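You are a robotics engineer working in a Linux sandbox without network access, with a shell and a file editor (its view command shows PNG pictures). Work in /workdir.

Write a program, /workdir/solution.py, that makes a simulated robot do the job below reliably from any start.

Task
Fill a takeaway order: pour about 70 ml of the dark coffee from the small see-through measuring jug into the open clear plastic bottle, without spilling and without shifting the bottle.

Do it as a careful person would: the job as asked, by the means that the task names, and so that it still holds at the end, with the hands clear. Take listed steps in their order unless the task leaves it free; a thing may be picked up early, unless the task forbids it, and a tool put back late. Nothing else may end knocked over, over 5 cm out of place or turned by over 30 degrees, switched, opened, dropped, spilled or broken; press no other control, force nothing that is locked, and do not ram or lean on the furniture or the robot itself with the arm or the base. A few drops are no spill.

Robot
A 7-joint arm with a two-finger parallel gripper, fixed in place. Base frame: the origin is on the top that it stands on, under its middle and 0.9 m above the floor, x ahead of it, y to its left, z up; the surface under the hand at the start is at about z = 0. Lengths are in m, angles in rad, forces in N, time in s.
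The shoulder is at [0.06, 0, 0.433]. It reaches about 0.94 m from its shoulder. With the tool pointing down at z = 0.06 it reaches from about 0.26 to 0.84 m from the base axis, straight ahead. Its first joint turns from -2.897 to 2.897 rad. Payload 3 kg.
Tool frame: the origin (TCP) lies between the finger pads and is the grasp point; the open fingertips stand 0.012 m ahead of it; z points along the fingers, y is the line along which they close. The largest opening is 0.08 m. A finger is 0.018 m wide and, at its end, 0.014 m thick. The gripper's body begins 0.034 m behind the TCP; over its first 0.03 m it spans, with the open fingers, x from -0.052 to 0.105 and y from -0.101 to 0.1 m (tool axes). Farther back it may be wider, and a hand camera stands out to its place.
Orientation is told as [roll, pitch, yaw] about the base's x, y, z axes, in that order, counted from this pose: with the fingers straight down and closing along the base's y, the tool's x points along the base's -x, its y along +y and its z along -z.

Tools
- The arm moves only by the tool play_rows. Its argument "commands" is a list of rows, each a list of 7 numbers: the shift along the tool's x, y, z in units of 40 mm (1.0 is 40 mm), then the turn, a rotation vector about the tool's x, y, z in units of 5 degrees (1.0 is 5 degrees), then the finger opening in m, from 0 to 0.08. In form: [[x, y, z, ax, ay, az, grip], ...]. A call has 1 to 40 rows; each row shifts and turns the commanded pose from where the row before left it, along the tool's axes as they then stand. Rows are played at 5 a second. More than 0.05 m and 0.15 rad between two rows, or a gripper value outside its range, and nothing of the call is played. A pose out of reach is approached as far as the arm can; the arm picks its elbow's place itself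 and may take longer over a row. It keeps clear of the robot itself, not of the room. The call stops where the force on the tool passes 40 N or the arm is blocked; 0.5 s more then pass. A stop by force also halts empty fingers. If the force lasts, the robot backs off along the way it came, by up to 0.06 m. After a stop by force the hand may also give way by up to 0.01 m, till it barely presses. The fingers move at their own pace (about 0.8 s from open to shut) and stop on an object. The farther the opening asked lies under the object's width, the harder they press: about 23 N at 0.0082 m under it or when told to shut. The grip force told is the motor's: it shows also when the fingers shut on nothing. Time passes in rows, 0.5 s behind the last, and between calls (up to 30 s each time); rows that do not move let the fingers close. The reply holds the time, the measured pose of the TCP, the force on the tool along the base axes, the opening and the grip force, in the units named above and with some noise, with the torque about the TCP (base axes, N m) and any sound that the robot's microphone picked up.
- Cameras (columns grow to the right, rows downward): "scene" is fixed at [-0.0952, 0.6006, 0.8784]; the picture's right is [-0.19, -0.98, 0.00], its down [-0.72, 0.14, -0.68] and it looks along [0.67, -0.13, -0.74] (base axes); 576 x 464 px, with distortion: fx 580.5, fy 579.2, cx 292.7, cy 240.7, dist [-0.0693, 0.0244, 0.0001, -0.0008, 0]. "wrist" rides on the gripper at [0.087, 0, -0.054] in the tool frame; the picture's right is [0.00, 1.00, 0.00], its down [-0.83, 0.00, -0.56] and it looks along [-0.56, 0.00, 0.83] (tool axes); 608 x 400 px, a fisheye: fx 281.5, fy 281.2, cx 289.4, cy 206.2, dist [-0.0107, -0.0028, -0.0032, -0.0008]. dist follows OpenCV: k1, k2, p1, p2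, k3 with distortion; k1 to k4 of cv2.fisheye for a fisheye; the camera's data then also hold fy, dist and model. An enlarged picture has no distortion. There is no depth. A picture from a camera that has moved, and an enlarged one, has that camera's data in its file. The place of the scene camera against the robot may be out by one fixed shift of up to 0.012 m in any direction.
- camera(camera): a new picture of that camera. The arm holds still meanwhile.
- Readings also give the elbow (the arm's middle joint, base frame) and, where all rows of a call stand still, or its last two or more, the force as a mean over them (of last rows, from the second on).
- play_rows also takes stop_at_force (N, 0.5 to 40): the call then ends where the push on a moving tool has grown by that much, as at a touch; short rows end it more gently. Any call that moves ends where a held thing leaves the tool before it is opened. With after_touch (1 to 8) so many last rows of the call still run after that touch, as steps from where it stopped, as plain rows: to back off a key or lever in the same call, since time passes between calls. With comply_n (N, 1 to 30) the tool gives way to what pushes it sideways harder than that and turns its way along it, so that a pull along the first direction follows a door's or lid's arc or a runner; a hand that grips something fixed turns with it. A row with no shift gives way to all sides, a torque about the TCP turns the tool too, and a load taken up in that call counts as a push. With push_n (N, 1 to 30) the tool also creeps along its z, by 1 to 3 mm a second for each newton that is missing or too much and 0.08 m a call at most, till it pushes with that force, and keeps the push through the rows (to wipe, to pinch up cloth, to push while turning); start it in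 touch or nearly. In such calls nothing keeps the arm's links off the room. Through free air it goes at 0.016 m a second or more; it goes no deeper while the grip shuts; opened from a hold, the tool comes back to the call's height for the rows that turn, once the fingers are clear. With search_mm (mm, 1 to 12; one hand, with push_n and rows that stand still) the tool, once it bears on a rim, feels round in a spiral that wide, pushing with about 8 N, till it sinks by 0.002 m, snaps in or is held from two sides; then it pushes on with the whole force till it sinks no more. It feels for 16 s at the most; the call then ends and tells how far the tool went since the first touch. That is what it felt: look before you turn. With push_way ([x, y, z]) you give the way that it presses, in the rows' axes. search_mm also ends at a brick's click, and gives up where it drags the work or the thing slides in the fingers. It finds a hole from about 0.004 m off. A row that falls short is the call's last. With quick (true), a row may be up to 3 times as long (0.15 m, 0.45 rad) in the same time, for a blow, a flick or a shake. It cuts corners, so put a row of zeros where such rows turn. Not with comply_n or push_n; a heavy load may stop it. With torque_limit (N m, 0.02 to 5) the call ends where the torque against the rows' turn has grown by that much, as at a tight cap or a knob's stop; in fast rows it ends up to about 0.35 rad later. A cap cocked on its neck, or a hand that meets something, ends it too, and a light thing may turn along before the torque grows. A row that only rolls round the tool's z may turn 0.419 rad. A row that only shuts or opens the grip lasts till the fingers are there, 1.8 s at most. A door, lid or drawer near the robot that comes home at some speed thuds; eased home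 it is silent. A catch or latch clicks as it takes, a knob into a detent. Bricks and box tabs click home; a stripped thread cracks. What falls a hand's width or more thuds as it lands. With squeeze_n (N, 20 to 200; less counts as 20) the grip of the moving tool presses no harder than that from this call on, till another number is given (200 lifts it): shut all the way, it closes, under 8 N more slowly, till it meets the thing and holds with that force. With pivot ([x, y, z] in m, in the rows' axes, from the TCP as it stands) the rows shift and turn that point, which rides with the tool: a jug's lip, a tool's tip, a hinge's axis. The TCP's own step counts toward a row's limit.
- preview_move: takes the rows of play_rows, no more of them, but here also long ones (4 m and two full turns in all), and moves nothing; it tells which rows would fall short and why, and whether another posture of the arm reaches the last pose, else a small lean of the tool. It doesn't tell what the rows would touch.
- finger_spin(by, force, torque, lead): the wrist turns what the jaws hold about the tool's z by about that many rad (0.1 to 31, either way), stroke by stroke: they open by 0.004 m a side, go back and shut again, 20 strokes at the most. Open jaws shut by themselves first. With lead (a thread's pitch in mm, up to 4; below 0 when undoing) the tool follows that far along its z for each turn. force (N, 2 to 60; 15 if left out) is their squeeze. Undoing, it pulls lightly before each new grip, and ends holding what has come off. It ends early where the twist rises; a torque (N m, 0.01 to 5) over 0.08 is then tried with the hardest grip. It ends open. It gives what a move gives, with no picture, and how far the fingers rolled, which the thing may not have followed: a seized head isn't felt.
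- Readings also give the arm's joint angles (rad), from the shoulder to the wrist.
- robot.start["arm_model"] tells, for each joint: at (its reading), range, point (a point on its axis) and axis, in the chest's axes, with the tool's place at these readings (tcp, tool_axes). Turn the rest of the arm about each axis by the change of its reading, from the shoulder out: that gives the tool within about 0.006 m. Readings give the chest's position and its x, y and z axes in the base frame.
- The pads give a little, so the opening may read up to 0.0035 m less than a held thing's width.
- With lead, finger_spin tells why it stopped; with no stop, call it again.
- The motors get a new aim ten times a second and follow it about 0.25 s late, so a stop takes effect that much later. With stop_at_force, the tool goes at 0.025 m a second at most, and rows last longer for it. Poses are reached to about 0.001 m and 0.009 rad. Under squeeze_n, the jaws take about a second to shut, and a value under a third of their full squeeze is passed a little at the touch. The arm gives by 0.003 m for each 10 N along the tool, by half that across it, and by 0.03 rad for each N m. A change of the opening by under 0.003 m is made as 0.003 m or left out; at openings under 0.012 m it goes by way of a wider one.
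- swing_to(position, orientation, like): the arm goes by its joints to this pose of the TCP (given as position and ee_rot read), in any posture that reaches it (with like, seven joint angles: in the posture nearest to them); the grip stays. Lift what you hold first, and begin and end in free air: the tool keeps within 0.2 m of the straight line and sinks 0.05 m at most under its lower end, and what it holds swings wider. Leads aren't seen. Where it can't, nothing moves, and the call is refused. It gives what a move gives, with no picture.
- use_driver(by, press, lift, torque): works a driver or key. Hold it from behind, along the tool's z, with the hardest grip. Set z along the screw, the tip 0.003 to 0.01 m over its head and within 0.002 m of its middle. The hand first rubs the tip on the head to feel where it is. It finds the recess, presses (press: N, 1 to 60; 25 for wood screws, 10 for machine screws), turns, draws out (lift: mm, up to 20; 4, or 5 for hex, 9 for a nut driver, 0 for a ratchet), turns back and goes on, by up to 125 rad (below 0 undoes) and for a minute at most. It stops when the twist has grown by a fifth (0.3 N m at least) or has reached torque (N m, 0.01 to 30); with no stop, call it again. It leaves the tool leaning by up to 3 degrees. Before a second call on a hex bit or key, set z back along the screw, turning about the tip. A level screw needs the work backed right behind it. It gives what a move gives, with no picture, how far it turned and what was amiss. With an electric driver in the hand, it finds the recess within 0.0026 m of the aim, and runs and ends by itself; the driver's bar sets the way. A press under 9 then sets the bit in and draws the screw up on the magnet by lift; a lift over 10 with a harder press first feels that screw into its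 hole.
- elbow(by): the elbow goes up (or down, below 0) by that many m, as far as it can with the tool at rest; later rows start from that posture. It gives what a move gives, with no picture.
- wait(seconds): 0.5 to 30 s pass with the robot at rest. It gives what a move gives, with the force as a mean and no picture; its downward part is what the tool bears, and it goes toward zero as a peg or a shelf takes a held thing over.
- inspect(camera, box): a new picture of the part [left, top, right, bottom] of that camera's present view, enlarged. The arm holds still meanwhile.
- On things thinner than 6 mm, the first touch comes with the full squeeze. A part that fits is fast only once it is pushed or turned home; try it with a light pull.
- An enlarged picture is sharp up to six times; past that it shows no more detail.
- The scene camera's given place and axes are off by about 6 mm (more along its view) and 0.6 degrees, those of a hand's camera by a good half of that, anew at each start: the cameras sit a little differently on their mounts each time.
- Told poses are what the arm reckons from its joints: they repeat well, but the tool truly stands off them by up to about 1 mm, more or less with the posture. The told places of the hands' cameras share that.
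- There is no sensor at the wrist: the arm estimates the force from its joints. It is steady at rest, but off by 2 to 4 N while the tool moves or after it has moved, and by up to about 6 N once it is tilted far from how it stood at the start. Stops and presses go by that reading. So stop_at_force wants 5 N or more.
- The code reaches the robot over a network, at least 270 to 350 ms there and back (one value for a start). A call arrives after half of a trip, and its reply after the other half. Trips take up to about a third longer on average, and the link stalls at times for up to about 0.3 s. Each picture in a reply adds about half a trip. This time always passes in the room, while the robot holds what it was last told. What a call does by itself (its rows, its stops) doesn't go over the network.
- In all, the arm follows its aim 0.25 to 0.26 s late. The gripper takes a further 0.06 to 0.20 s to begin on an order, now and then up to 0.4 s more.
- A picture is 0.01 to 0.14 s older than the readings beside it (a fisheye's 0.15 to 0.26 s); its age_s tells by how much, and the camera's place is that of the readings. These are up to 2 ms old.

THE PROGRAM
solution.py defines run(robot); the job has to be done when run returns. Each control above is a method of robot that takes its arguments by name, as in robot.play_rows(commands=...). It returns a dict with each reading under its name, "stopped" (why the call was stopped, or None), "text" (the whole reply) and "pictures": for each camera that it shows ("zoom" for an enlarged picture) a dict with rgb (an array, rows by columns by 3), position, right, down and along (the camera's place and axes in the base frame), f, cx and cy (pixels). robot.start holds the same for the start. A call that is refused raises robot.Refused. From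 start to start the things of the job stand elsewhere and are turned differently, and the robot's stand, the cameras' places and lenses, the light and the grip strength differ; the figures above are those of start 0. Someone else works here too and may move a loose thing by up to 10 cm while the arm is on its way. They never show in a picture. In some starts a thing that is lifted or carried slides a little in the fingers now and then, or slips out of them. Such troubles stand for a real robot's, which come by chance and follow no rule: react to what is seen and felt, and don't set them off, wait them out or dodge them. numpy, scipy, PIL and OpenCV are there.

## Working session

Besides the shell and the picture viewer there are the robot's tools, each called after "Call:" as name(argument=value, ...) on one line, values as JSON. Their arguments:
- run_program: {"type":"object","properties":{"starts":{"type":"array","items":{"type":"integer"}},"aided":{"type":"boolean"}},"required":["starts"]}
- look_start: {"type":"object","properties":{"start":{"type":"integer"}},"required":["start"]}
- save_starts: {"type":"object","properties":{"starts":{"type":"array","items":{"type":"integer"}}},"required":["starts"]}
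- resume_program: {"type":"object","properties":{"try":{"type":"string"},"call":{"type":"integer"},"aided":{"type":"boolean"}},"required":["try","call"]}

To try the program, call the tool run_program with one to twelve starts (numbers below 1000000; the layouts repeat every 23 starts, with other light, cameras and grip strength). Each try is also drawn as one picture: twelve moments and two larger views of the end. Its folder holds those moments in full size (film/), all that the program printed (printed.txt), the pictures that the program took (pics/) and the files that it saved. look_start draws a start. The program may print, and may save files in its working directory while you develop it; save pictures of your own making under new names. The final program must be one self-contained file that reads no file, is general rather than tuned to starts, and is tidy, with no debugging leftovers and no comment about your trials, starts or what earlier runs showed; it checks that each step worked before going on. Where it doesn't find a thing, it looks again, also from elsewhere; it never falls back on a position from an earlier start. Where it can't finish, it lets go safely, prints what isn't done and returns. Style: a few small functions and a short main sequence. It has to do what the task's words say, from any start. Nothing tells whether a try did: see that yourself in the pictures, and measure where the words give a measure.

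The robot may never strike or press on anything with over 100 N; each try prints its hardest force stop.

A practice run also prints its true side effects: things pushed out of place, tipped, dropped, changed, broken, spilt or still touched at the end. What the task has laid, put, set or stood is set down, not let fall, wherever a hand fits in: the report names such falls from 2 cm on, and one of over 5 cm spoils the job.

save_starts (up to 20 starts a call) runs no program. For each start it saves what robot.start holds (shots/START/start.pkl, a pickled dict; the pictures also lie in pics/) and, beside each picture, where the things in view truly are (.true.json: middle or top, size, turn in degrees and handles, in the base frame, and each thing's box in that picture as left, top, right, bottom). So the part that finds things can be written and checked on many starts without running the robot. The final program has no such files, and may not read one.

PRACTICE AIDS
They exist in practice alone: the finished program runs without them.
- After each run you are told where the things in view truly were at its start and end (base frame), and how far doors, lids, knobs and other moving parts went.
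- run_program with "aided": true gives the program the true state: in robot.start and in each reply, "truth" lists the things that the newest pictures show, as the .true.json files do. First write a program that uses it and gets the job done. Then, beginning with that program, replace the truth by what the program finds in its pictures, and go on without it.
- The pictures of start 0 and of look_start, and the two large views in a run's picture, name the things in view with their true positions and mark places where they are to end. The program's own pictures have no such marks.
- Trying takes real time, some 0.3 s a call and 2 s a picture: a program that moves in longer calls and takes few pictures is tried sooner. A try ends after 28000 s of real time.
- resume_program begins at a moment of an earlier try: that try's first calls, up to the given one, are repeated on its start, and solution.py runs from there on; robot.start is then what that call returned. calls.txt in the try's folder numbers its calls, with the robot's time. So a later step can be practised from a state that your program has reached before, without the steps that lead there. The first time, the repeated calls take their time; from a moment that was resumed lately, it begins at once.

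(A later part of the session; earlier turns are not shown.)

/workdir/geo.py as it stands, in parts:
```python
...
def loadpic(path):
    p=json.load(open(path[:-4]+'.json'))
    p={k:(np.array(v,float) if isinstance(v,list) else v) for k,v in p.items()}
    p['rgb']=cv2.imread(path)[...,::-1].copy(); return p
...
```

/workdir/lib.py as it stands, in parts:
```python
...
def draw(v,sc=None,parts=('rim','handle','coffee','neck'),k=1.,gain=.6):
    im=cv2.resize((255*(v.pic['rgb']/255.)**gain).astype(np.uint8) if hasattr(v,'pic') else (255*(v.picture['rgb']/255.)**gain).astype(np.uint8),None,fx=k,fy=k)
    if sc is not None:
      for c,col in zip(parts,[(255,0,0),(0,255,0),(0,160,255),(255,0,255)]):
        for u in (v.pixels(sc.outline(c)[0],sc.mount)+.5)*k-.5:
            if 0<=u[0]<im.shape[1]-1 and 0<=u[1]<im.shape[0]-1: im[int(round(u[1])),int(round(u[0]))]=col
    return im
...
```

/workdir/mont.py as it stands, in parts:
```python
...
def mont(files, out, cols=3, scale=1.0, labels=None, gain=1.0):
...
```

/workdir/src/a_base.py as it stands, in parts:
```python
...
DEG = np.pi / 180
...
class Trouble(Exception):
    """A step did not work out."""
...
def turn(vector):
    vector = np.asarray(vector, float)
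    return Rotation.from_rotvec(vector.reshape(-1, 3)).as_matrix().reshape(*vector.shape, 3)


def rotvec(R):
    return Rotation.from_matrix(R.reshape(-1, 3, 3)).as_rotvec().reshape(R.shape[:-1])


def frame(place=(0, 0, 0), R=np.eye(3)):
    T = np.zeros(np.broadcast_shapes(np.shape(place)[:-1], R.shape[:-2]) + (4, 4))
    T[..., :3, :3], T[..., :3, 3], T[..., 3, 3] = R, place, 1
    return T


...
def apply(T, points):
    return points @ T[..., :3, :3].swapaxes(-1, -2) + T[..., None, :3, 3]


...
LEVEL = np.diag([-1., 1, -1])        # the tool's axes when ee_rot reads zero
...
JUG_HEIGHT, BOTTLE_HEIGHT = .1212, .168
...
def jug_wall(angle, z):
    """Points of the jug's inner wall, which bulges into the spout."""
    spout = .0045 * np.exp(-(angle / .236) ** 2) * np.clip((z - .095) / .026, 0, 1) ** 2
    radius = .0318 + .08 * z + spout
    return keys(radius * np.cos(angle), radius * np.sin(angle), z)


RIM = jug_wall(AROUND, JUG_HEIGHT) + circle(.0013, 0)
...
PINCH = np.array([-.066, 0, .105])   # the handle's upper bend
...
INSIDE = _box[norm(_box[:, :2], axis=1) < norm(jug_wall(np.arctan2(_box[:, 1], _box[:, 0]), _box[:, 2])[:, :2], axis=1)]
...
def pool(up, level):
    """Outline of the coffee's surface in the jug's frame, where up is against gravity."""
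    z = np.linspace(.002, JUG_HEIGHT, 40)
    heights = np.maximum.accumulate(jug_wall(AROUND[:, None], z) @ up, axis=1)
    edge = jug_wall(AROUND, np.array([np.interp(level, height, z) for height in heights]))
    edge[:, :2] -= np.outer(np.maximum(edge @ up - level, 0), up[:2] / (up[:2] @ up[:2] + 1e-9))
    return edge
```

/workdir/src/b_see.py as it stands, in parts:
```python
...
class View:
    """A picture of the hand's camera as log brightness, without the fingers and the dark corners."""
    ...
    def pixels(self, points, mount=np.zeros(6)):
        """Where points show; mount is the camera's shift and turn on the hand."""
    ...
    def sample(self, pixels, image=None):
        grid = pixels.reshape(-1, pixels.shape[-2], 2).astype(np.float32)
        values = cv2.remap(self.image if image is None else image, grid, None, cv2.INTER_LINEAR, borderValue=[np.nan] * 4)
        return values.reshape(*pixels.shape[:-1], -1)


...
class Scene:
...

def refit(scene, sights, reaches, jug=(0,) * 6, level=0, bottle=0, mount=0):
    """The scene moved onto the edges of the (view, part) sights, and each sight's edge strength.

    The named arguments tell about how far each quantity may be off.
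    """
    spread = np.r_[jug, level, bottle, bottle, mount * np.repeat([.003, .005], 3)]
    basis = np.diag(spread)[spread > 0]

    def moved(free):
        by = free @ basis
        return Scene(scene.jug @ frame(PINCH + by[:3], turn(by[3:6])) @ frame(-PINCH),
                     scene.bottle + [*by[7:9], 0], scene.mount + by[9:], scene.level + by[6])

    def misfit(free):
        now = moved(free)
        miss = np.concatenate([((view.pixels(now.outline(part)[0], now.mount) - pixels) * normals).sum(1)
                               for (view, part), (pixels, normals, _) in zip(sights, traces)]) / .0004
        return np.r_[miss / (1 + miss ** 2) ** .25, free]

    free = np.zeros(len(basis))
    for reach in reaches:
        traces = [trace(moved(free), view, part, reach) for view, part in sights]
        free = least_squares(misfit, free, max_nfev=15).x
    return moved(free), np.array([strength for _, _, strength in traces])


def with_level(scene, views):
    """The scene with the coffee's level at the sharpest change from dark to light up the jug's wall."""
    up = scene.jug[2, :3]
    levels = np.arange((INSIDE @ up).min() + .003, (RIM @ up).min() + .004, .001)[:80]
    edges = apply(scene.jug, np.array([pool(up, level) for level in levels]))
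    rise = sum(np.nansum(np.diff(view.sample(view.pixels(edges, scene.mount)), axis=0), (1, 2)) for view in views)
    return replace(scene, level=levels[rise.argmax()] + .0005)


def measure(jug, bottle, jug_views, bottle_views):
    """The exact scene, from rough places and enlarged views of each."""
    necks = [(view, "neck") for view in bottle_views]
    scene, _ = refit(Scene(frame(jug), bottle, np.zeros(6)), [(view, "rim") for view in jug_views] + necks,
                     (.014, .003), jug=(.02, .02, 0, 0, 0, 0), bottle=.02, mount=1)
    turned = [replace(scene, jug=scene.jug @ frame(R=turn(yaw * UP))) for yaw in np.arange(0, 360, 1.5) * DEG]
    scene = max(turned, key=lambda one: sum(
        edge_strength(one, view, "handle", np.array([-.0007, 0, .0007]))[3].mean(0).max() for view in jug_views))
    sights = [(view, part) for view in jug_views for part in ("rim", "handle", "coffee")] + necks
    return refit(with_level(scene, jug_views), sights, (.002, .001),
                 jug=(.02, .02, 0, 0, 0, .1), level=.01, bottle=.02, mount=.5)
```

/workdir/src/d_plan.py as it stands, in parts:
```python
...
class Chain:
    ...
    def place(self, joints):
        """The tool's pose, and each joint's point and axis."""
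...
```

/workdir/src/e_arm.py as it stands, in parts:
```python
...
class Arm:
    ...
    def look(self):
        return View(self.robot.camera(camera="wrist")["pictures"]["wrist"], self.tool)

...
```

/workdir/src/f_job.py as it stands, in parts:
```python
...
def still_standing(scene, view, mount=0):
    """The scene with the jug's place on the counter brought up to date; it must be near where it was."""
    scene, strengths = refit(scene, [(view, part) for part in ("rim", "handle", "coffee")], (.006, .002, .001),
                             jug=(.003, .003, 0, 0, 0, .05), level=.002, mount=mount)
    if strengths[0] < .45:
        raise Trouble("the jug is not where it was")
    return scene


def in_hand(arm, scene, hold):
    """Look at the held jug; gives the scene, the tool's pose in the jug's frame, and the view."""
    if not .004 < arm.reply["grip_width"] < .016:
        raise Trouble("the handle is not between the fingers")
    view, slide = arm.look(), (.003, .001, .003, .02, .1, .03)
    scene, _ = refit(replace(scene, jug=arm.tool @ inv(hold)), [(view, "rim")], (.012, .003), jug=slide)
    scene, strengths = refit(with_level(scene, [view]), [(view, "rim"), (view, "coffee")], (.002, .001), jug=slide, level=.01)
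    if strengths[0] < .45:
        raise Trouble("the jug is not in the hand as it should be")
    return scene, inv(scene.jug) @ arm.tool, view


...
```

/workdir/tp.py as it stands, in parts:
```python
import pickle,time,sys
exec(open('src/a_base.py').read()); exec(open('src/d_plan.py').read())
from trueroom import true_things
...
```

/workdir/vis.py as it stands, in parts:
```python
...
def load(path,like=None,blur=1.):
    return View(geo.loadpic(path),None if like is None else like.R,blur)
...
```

Call:
run_program(starts=[69,70], aided=true)

```text
start 69: the program ran to its end; ended at 92 s after 51 calls; force stops 0; side effects: none; picture: runs/015_start69/film.png
truly, at the start (base frame, m): measuring jug middle [0.397, 0.777, 0.061], turned 177.0 degrees; takeaway bottle middle [0.515, 0.65, 0.084], turned -141.0 degrees; waffle iron lid middle [0.361, 0.232, 0.227], turned to -0.0 degrees (shut 0.0, open 86.0); waffle heat dial middle [0.182, 0.331, 0.064], turned to 0.0 degrees (shut 0.0, open 210.0); pastry brush middle [0.587, 0.293, 0.319], turned 12.0 degrees; steel dish middle [0.552, 0.252, 0.3], turned -90.0 degrees; butter lump middle [0.547, 0.229, 0.31], turned -90.0 degrees
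truly, at the end (base frame, m): measuring jug middle [0.396, 0.777, 0.061], turned 175.0 degrees; takeaway bottle middle [0.515, 0.65, 0.084], turned -141.0 degrees; waffle iron lid middle [0.361, 0.232, 0.227], turned to -0.0 degrees (shut 0.0, open 86.0); pastry brush middle [0.587, 0.293, 0.319], turned 12.0 degrees; butter lump middle [0.547, 0.229, 0.31], turned -90.0 degrees; steel dish middle [0.552, 0.252, 0.3], turned -90.0 degrees
truly, parts that move: waffle iron lid turns from 0 (shut) to 86 (open) degrees: -0 at the start, -0 to -0 on the way, -0 at the end; waffle heat dial turns from 0 (shut) to 210 (open) degrees: 0 at the start, 0 to 0 on the way, 0 at the end; blender hood turns from 0 (shut) to 98 (open) degrees: -0 at the start, -0 to -0 on the way, -0 at the end; blender speed dial turns from 0 (shut) to 120 (open) degrees: 0 at the start, 0 to 0 on the way, 0 at the end; frothing disc turns from 0 (shut) to 360 (open) degrees: 0 at the start, 0 to 0 on the way, 0 at the end; drive coupling turns from 0 (shut) to 360 (open) degrees: 0 at the start, 0 to 0 on the way, 0 at the end; pulse key slides from 0 (shut) to 2 (open) mm: -0 at the start, -0 to -0 on the way, -0 at the end
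survey t40 ml125 q[0.62 0.64 0.69 0.63 0.53 0.77 0.82 0.69] dJ[-1.  1. -0.] tilt0.0/0
grip [ 28. -50.] score 0.022 [ 1.65  0.87 -0.46  1.42 -0.8   0.5  -1.51]
dq [-0.02 -0.01  0.03 -0.   -0.03  0.01  0.01] True 
closed t60 ml125 q[0.73 0.55 0.75] dJ[-3.  0.  0.] tilt0.0/0 slip[-0.6  1.6  0.6][-0.3 -0.3 -1.6]
c0 t63 ml125 q[0.74 0.74] dJ[-4.  0. -0.] tilt0.8/1 slip[-1.1  0.9 -0.9][-0.6 -1.  -0.9]
c1 t66 ml8 q[0.68 0.55] dJ[-3. -0. -0.] tilt16.7/16 slip[-0.3  1.2  0.4][-1.  -0.1 -0.9]
c2 t70 ml124 q[0.74 0.75] dJ[-4.  1. -0.] tilt5.5/5 slip[-1.3  1.2  0.2][-0.3 -0.4 -0.9]
dq [-0.01 -0.02  0.02  0.03 -0.05 -0.03  0.03] w 0.0096
back t77 ml122 q[0.74 0.74] dJ[-4. -0. -1.] tilt0.5/1 slip[-0.8  0.3 -0.3][-0.9 -0.8 -0.5]

start 70: the program ran to its end; ended at 92 s after 51 calls; force stops 0; side effects: none; picture: runs/015_start70/film.png
truly, at the start (base frame, m): measuring jug middle [0.366, 0.607, 0.061], turned 106.0 degrees; takeaway bottle middle [0.288, 0.738, 0.084], turned -118.0 degrees; waffle iron lid middle [0.361, 0.232, 0.227], turned to -0.0 degrees (shut 0.0, open 86.0); pastry brush middle [0.587, 0.293, 0.319], turned 12.0 degrees; butter lump middle [0.547, 0.229, 0.31], turned -90.0 degrees; steel dish middle [0.552, 0.252, 0.3], turned -90.0 degrees; waffle iron middle [0.392, 0.232, 0.14], turned -90.0 degrees; waffle heat dial middle [0.182, 0.331, 0.064], turned to 0.0 degrees (shut 0.0, open 210.0)
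truly, at the end (base frame, m): measuring jug middle [0.363, 0.604, 0.061], turned 108.0 degrees; takeaway bottle middle [0.288, 0.738, 0.084], turned -118.0 degrees; waffle iron lid middle [0.361, 0.232, 0.227], turned to -0.0 degrees (shut 0.0, open 86.0); pastry brush middle [0.587, 0.293, 0.319], turned 12.0 degrees; butter lump middle [0.547, 0.229, 0.31], turned -90.0 degrees; steel dish middle [0.552, 0.252, 0.3], turned -90.0 degrees
truly, parts that move: waffle iron lid turns from 0 (shut) to 86 (open) degrees: -0 at the start, -0 to -0 on the way, -0 at the end; waffle heat dial turns from 0 (shut) to 210 (open) degrees: 0 at the start, 0 to 0 on the way, 0 at the end; blender speed dial turns from 0 (shut) to 120 (open) degrees: 0 at the start, 0 to 0 on the way, 0 at the end; blender hood turns from 0 (shut) to 98 (open) degrees: -0 at the start, -0 to -0 on the way, -0 at the end; frothing disc turns from 0 (shut) to 360 (open) degrees: 0 at the start, 0 to 0 on the way, 0 at the end; pulse key slides from 0 (shut) to 2 (open) mm: -0 at the start, -0 to -0 on the way, -0 at the end; drive coupling turns from 0 (shut) to 360 (open) degrees: 0 at the start, 0 to 0 on the way, 0 at the end
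survey t36 ml102 q[0.64 0.56 0.64 0.62 0.48 0.94 0.84 0.71] dJ[-1.  0.  0.] tilt0.0/0
grip [  0. -10.] score 0.014 [ 1.79  1.05 -1.06  1.17  0.73  1.47 -1.01]
dq [-0.03 -0.05  0.08  0.   -0.08 -0.03  0.03] True 
closed t59 ml102 q[0.76 0.53 0.95] dJ[-0. -1.  0.] tilt0.0/0 slip[-0.1  0.5 -0.3][ 0.1  0.3 -0.7]
c0 t62 ml101 q[0.78 0.96] dJ[-0. -2.  0.] tilt0.3/0 slip[-0.2  0.5 -0.3][ 0.4  0.4 -0.9]
c1 t65 ml123 q[0.74 0.66] dJ[ 2. -1. -1.] tilt10.0/11 slip[-1.4  0.3 -1.7][ 3.4 -1.4 -1.5]
c2 t69 ml112 q[0.72 0.76] dJ[ 1.  0. -0.] tilt19.7/19 slip[-0.4  0.2  0.3][ 2.6  1.  -1.7]
dq [-0.09  0.05  0.06 -0.16 -0.02  0.1   0.  ] w 0.0099
back t76 ml120 q[0.78 0.65] dJ[ 0. -1.  0.] tilt2.7/2 slip[0.9 0.2 2.9][ 1.1  3.2 -1.2]
```

```bash
cd /workdir && cat >> lib.py <<'E'
def held_views(d):
    """(view, scene, q) for each wrist picture after the plan"""
    L=pickle.load(open(d+'/log.pkl','rb')); files=sorted(f for f in glob.glob(d+'/pics/*.png') if '000_' not in f); out=[]; k=-1; planned=False; truth=None
    for e in L:
        if e[0]=='call':
            if 'position' in e[2]: tool=frame(e[2]['position'],Rotation.from_euler('xyz',e[2]['ee_rot']).as_matrix()@LEVEL)
            if e[1] in('camera','inspect'):
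                k+=1; out.append(dict(file=files[k],tool=tool,planned=planned,truth={t['name']:t for t in e[2].get('truth') or []},t=e[2]['time_s']))
        elif e[0]=='fit': out[-1].update(scene=Scene(**e[2]),q=e[3],ml=e[4])
        elif e[0]=='plan': planned=True
    for o in out: o['view']=View(geo.loadpic(o['file']),o['tool'])
    return out
E
python3 -c "
from lib import *
ims=[];lab=[]
for s in (69,70):
    for o in held_views('runs/015_start%d'%s):
        if o['planned'] and 'scene' in o and o['view'].fisheye: ims.append(draw(o['view'],o['scene'])); lab.append('%d %.0f'%(s,o['ml']))
mont(ims,'viz/a.png',3,scale=.9,labels=lab)"
```

```text
Traceback (most recent call last):
  File "<string>", line 5, in <module>
    for o in held_views('runs/015_start%d'%s):
             ~~~~~~~~~~^^^^^^^^^^^^^^^^^^^^^^
  File "/workdir/lib.py", line 35, in held_views
    k+=1; out.append(dict(file=files[k],tool=tool,planned=planned,truth={t['name']:t for t in e[2].get('truth') or []},t=e[2]['time_s']))
                                                                                                                         ~~~~^^^^^^^^^^
KeyError: 'time_s'
```

View /workdir/viz/a.png

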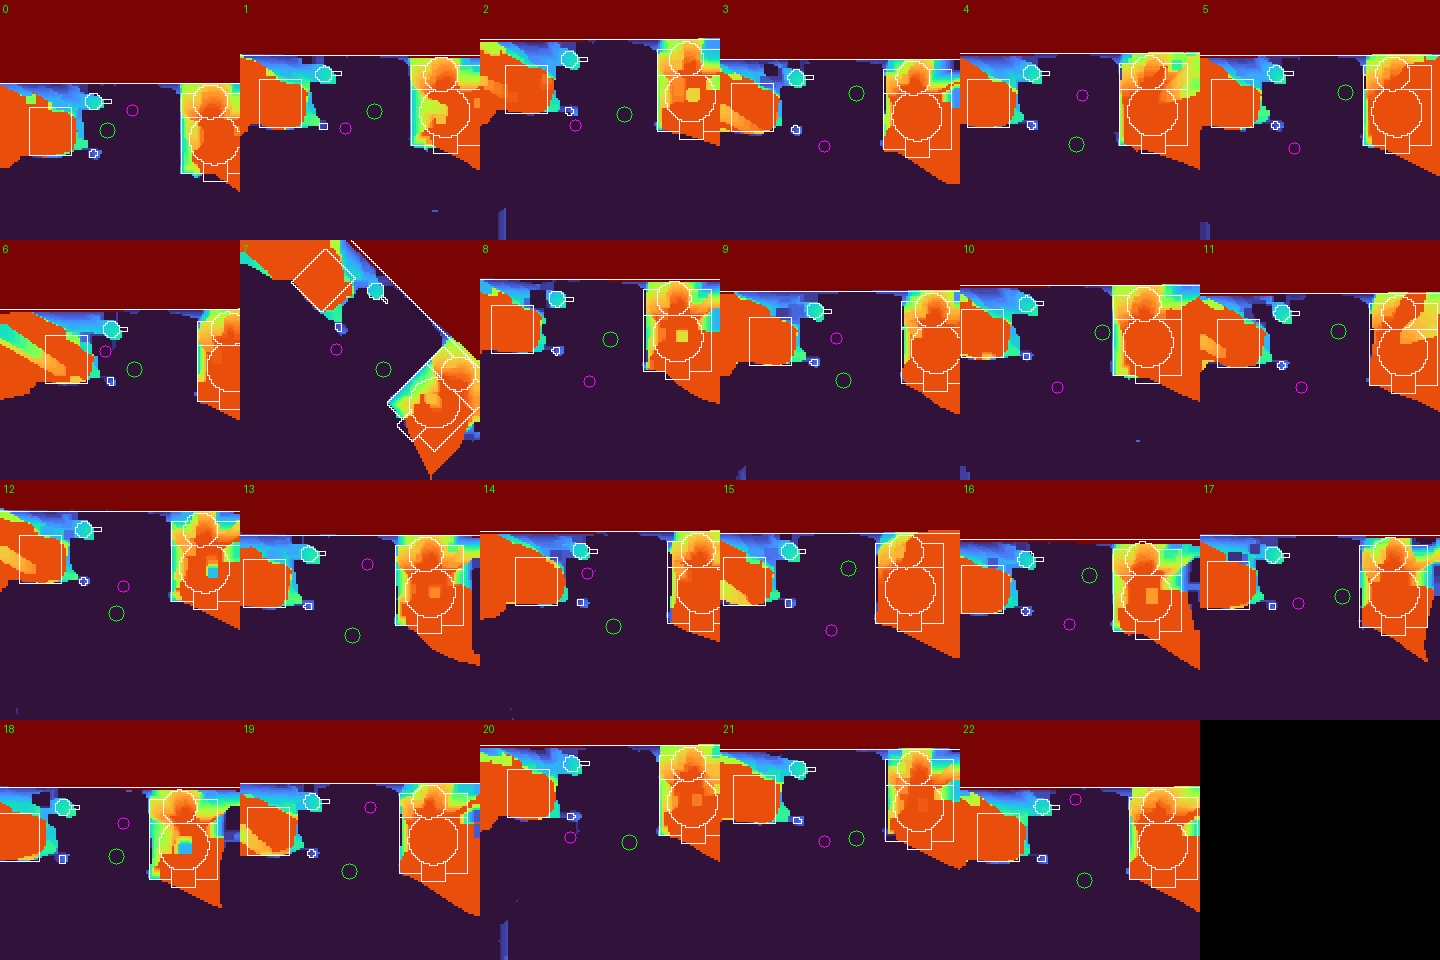

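```bash
cd /workdir && sed -i "s/,t=e\[2\]\['time_s'\]))/))/" lib.py && cat > v_held.py <<'E'
from lib import *
ims=[];lab=[]
for d in sys.argv[1:]:
    for o in held_views('runs/'+d):
        if o['planned'] and 'scene' in o and o['view'].fisheye: ims.append(draw(o['view'],o['scene'])); lab.append('%s %.0f'%(d[-3:],o['ml']))
mont(ims,'viz/a.png',3 if len(ims)<=12 else 4,scale=.85 if len(ims)<=12 else .66,labels=lab)
E
rm viz/a.png; python3 v_held.py 015_start69 015_start70
```

```text
(no output)
```

View /workdir/viz/a.png

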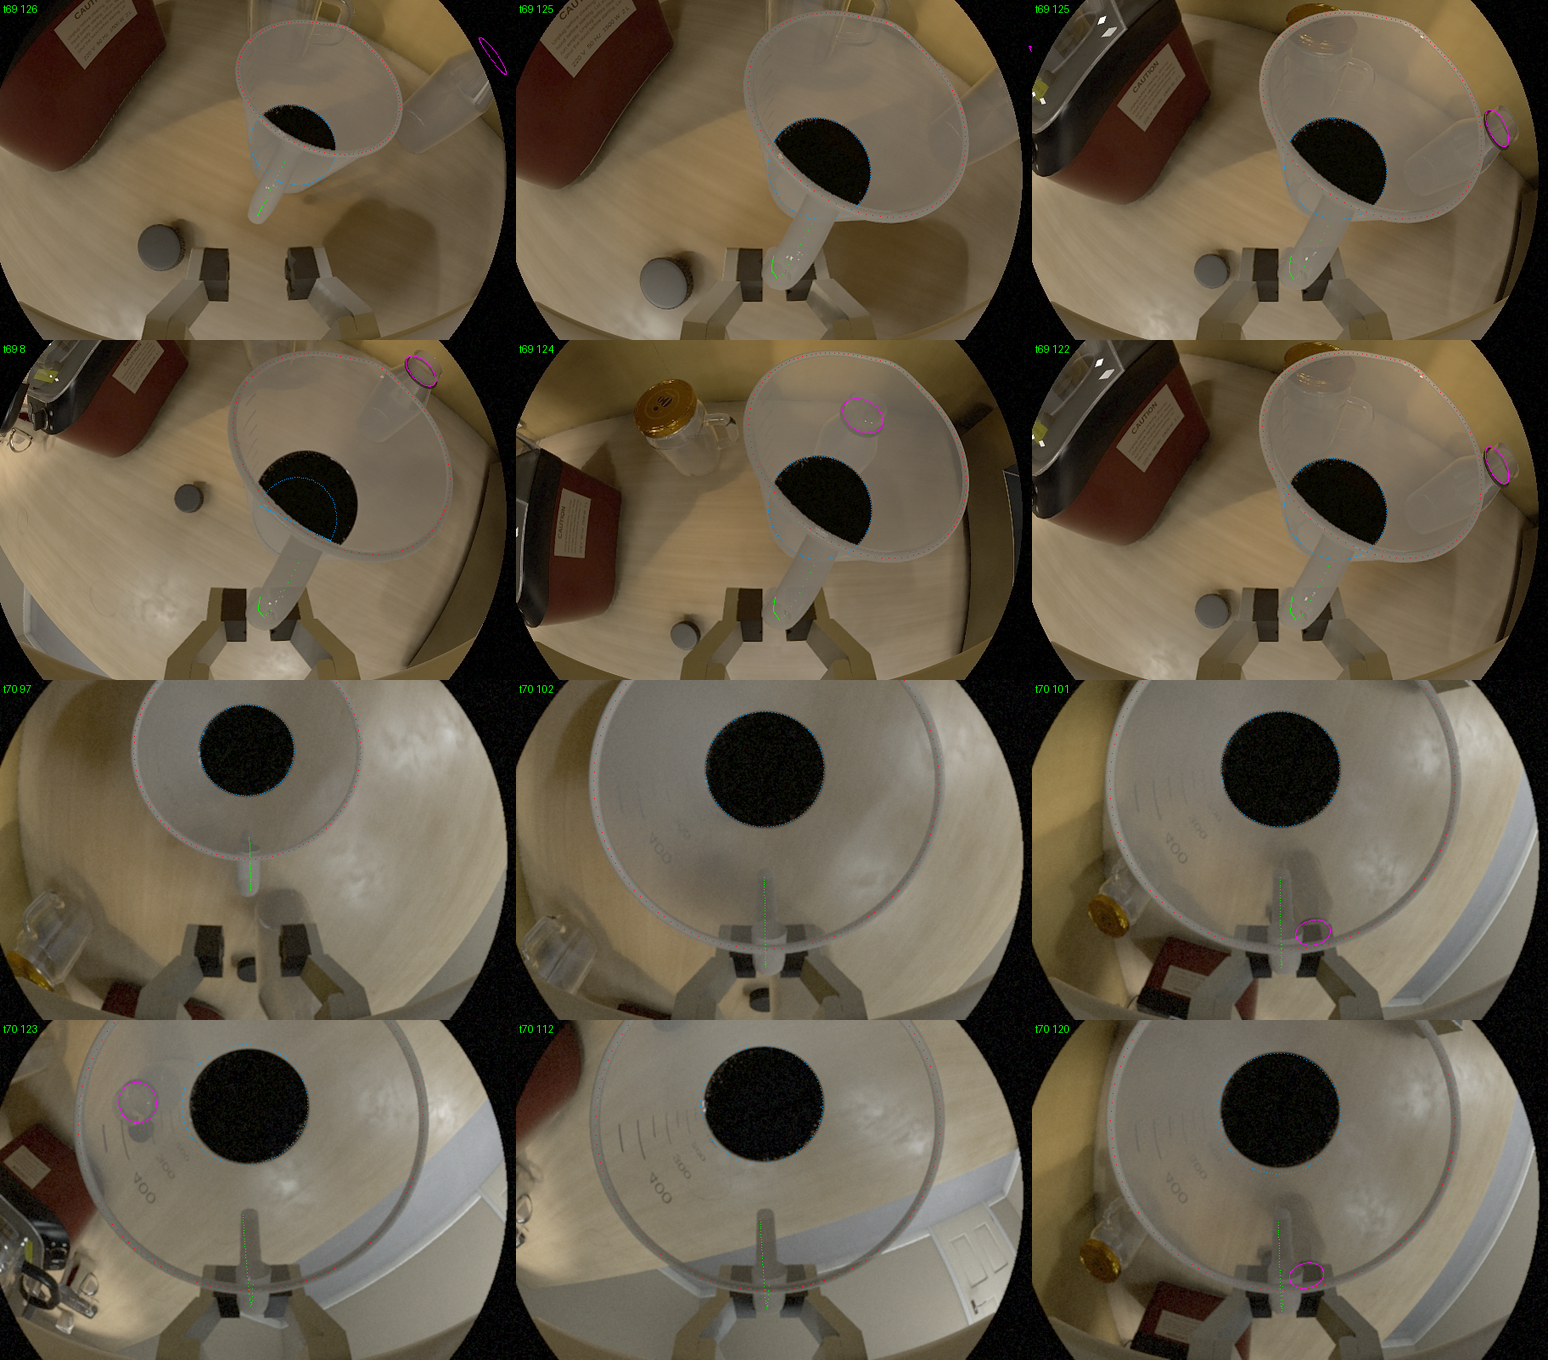

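```bash
cd /workdir && python3 - <<'E'
s=open('src/b_see.py').read()
s=s.replace('''def refit(scene, sights, reaches, jug=(0,) * 6, level=0, bottle=0, mount=0):''','''def refit(scene, sights, reaches, jug=(0,) * 6, level=0, bottle=0, mount=0, about=np.eye(4)):''')
s=s.replace('''    The named arguments tell about how far each quantity may be off.
''','''    The named arguments tell how far each quantity may be off; jug shifts and turns in the frame about.
''')
s=s.replace("scene.jug @ frame(PINCH + by[:3], turn(by[3:6])) @ frame(-PINCH)","scene.jug @ about @ frame(by[:3], turn(by[3:6])) @ inv(about)")
a=s.index('def with_level'); b=s.index('def measure')
s=s[:a]+'''def with_level(scene, view):
    """The scene with the coffee's level where the wall, seen through the jug's opening, turns from dark to light."""
    up, eye = scene.jug[2, :3], apply(inv(scene.jug), view.place[None])
    levels = np.arange((INSIDE @ up).min() + .003, (RIM @ up).min() + .006, .001)[:80]
    edges = np.array([pool(up, level) for level in levels])
    at_rim = edges + (eye - edges) * ((JUG_HEIGHT - edges) / (eye - edges))[..., 2:]
    shade = view.sample(view.pixels(apply(scene.jug, edges), scene.mount))
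    shade[norm(at_rim[..., :2], axis=-1) > .039] = np.nan
    return replace(scene, level=levels[np.nansum(np.diff(shade, axis=0), (1, 2)).argmax()] + .0005)


'''+s[b:]
s=s.replace("with_level(scene, jug_views)","with_level(scene, jug_views[-1])")
open('src/b_see.py','w').write(s)
s=open('src/f_job.py').read()
a=s.index('    view, slide ='); b=s.index('    if strengths[0] < .45:\n        raise Trouble("the jug is not in the hand')
s=s[:a]+'''    view = arm.look()
    scene, strengths = slid(replace(scene, jug=arm.tool @ inv(hold)), view, hold)
'''+s[b:]
s=s.replace('def in_hand(','''def slid(scene, view, hold):
    slide = dict(jug=(.002, .0003, .002, .002, .05, .002), about=hold)
    scene, _ = refit(scene, [(view, "rim")], (.012, .003), **slide)
    return refit(with_level(scene, view), [(view, "rim"), (view, "coffee")], (.004, .002, .001), level=.01, **slide)


def in_hand(''')
open('src/f_job.py','w').write(s)
E
sed -i 's/\[a-e\]_/[a-f]_/' lib.py; cat > t_held.py <<'E'
from lib import *
def err(sc,tr):
    j=tr.get('measuring jug')
    return ' dJ%s tilt %.1f/%s'%(((apply(sc.jug,np.array([[-.016,0,.061]]))[0]-j['centre'])*1000).round(),np.arccos(sc.jug[2,2].clip(-1,1))/DEG,j['tilt']) if j else ''
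for d in sys.argv[1:]:
    O=[o for o in held_views('runs/'+d) if o['planned'] and 'scene' in o]
    sc=O[2]['scene']; hold0=hold=inv(sc.jug)@O[2]['tool']
    for o in O[3:]:
        sc,q=slid(replace(sc,jug=o['tool']@inv(hold)),o['view'],hold); hold=inv(sc.jug)@o['tool']; E=inv(hold)@hold0
        print(d[-3:],'ml %.0f'%sc.ml,q.round(2),(E[:3,3]*1000).round(1),(rotvec(E[:3,:3])/DEG).round(1),err(sc,o['truth']))
E
python3 t_held.py 015_start69 015_start70; python3 t_see.py | cut -c1-60 | awk '{printf "%s; ", $0}' | sed 's/  */ /g'
```

```text
t69 ml 125 [0.74 0.75] [-1.3 -0.2  0.6] [-0.2  0.5 -0.3]  dJ[-4.  0. -0.] tilt 0.6/1
t69 ml 8 [0.68 0.56] [ 0.2 -0.2  0.3] [-0.2 -0.5 -0.3]  dJ[-3. -0. -0.] tilt 16.8/16
t69 ml 123 [0.73 0.75] [-1.  -0.7  0.1] [-0.1  0.3 -0.3]  dJ[-4.  1. -0.] tilt 5.2/5
t69 ml 124 [0.74 0.75] [-0.5 -0.2  0.1] [-0.3 -0.  -0.5]  dJ[-4.  0. -0.] tilt 0.4/1
t70 ml 101 [0.78 0.96] [-0.1  0.1 -0. ] [ 0.1 -0.1  0. ]  dJ[-0. -2.  0.] tilt 0.2/0
t70 ml 101 [0.74 0.95] [ 0.1  0.1 -0.7] [ 0.  -0.4  0. ]  dJ[ 1. -1. -1.] tilt 11.6/11
t70 ml 100 [0.72 0.96] [ 0.6  0.2 -0.9] [ 0.1 -0.9  0.1]  dJ[ 2. -1. -0.] tilt 20.2/19
t70 ml 101 [0.77 0.95] [ 0.   0.5 -0.3] [ 0.2 -0.3  0.1]  dJ[ 0. -2. -1.] tilt 2.4/2
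46 J [2.8 0.4] 0.2 B [ 1.3 -1.4] V 98 [-4. -1. -0. 0. -1. ; 47 J [-0.8 0.3] 0.2 B [1.2 0.5] V 108 [ 1. 2. 2. -4. -1. ; 48 J [ 0.5 -0.7] 0.1 B [1.6 0.2] V 122 [ 4. 4. -2. 0. -7. ; 49 J [0.6 1.1] -0.4 B [-0.7 1.8] V 123 [-2. -4. 2. -2. -0.; 50 J [ 0.9 -0.9] 0.2 B [ 1.1 -0.7] V 94 [ 2. -5. -2. -2. -2.; 51 J [-1.3 -1.5] -0.4 B [2.2 2.4] V 105 [-3. 5. 1. 1. -4.; 52 J [1.3 0.1] -1.8 B [ 3.8 -0.3] V 101 [ 8. -7. 6. -16.; 53 J [-0. -1.3] -0.8 B [-0.2 -0.2] V 131 [ 2. -1. 1. -; 54 J [ 1.1 -2.2] -1.0 B [1.2 1.2] V 118 [-6. 1. -3. -6. 6.; 55 J [-2.2 -1. ] 0.3 B [-1.4 1.3] V 97 [ -2. -1. 8. -1.; 56 J [-1.1 -1.6] -0.6 B [1.5 1.8] V 117 [ 4. 2. -4. -3. 3.; 57 J [-1.6 -2.8] -0.0 B [-0.3 -0.1] V 122 [ 1. -1. -0. 2. ; 58 J [ 0.9 -0.3] -0.2 B [ 1. -0.1] V 103 [ 4. 2. -7. -1. ; 59 J [ 0.6 -2.6] 0.5 B [0.8 2.3] V 101 [ -1. -0. 8. 3. ; 60 J [0.4 0.8] 1.5 B [0.4 1.2] V 111 [-5. -1. -1. 2. -5. -2; 61 J [-1.7 -2.4] 0.1 B [-0.6 1.1] V 122 [ 2. 1. -3. -4. 0; 62 J [ 0.3 -1.1] 0.5 B [-0.4 -2. ] V 101 [ 3. -2. -9. 3. 6; 63 J [-0.2 0.9] 0.0 B [1.7 1.3] V 115 [-4. 2. 4. -1. 7. ; 64 J [-0.1 -0.1] -0.6 B [ 0.6 -0.6] V 98 [-0. 2. 2. 5. 9; 65 J [-2.8 -3.3] 0.8 B [0.6 2.4] V 116 [ 0. 3. -8. 1. ; 66 J [-0.6 -0.6] 0.1 B [-0.9 0. ] V 105 [ 4. 2. -3. 2. -6; 67 J [-0.6 1.7] -0.5 B [0.3 0.4] V 89 [-9. -1. 1. -7. 12. ; 68 J [-0.3 -2.9] 1.2 B [-0.6 4.2] V 109 [-1. -2. 2. 6. -3; 
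```

```bash
cd /workdir && cat > t1.py <<'E'
from lib import *
O=[o for o in held_views('runs/015_start69') if o['planned'] and 'scene' in o]
o=O[4]; scene=o['scene']; view=o['view']
up, eye = scene.jug[2, :3], apply(inv(scene.jug), view.place[None])
levels = np.arange((INSIDE @ up).min() + .003, (RIM @ up).min() + .006, .001)[:80]
edges = np.array([pool(up, level) for level in levels])
at_rim = edges + (eye - edges) * ((JUG_HEIGHT - edges) / (eye - edges))[..., 2:]
shade = view.sample(view.pixels(apply(scene.jug, edges), scene.mount))
shade[norm(at_rim[..., :2], axis=-1) > .039] = np.nan
print(np.nansum(np.diff(shade, axis=0), (1, 2)).round()); print(np.nanmean(shade,(1,2)).round(1)); print(levels[:3],eye)
E
python3 t1.py
```

```text
[  3.  -3.  64.  47.  41.  54. 128.  -1.  -1.  -2.  -1.  -2.  -2.  -2.  -2.  -2.  -1.  -2.  -2.  -2.  -2.  -1.  -1.  -1.  -2.  -2.  -2.  -1.  -1.
  -1.  -0.   0.   1.   2.   2.   5.  16.  46.  84.  90.  60.  25.   9.   4.   1.   0.  -0.  -1.  -1.  -1.  -0.  -1.  -1.  -1.  -1.  -0.  -0.  -0.
  -0.  -0.  -0.  -0.  -0.  -0.  -0.  -0.  -0.  -0.  -0.  -0.  -0.  -0.  -1.  -1.  -1.  -0.  -0.  -0.  -0.]
[2.5 2.6 2.5 2.7 2.9 3.  3.  3.3 2.8 2.7 2.7 2.7 2.7 2.7 2.7 2.7 2.7 2.7 2.7 2.7 2.7 2.7 2.7 2.7 2.7 2.7 2.7 2.7 2.7 2.7 2.7 2.7 2.7 2.7 2.7 2.7 2.8
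 2.8 3.1 3.5 3.9 4.2 4.3 4.3 4.4 4.4 4.4 4.4 4.4 4.4 4.4 4.3 4.3 4.3 4.3 4.3 4.3 4.3 4.3 4.3 4.3 4.3 4.3 4.3 4.3 4.3 4.3 4.3 4.3 4.3 4.3 4.3 4.3 4.3
 4.3 4.3 4.3 4.3 4.3 4.3]
[-0.004 -0.003 -0.002] [[-0.056  0.005  0.187]]
```

```bash
cd /workdir && python3 - <<'E'
s=open('src/a_base.py').read()
a=s.index('    edge[:, :2] -= np.outer')
s=s[:a]+'''    deepest = jug_wall(np.arctan2(-up[1], -up[0]), z[0])
    share = (level - deepest @ up) / np.maximum((edge - deepest) @ up, 1e-9)
    return deepest + (edge - deepest) * np.minimum(share, 1)[:, None]
'''
open('src/a_base.py','w').write(s)
E
python3 t_held.py 015_start69 015_start70; cat src/[a-f]_*.py x_log.py x1.py > solution.py
```

```text
t69 ml 125 [0.74 0.75] [-1.3 -0.2  0.6] [-0.2  0.5 -0.3]  dJ[-4.  0. -0.] tilt 0.6/1
t69 ml 8 [0.68 0.58] [ 0.1 -0.1  0.4] [-0.2 -0.4 -0.3]  dJ[-3. -0. -0.] tilt 16.7/16
t69 ml 123 [0.73 0.75] [-1.  -0.7  0.1] [-0.1  0.3 -0.3]  dJ[-4.  1. -0.] tilt 5.2/5
t69 ml 124 [0.74 0.75] [-0.5 -0.2  0. ] [-0.3 -0.  -0.5]  dJ[-4.  0. -0.] tilt 0.4/1
t70 ml 101 [0.78 0.96] [-0.1  0.1 -0. ] [ 0.1 -0.1  0. ]  dJ[-0. -2.  0.] tilt 0.2/0
t70 ml 101 [0.74 0.95] [ 0.1  0.2 -0.6] [ 0.  -0.4  0. ]  dJ[ 1. -1. -1.] tilt 11.6/11
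t70 ml 100 [0.72 0.96] [ 0.5  0.2 -0.8] [ 0.2 -0.9  0.1]  dJ[ 2. -1. -0.] tilt 20.1/19
t70 ml 101 [0.77 0.95] [ 0.   0.5 -0.3] [ 0.2 -0.3  0.1]  dJ[ 0. -2. -1.] tilt 2.4/2
```

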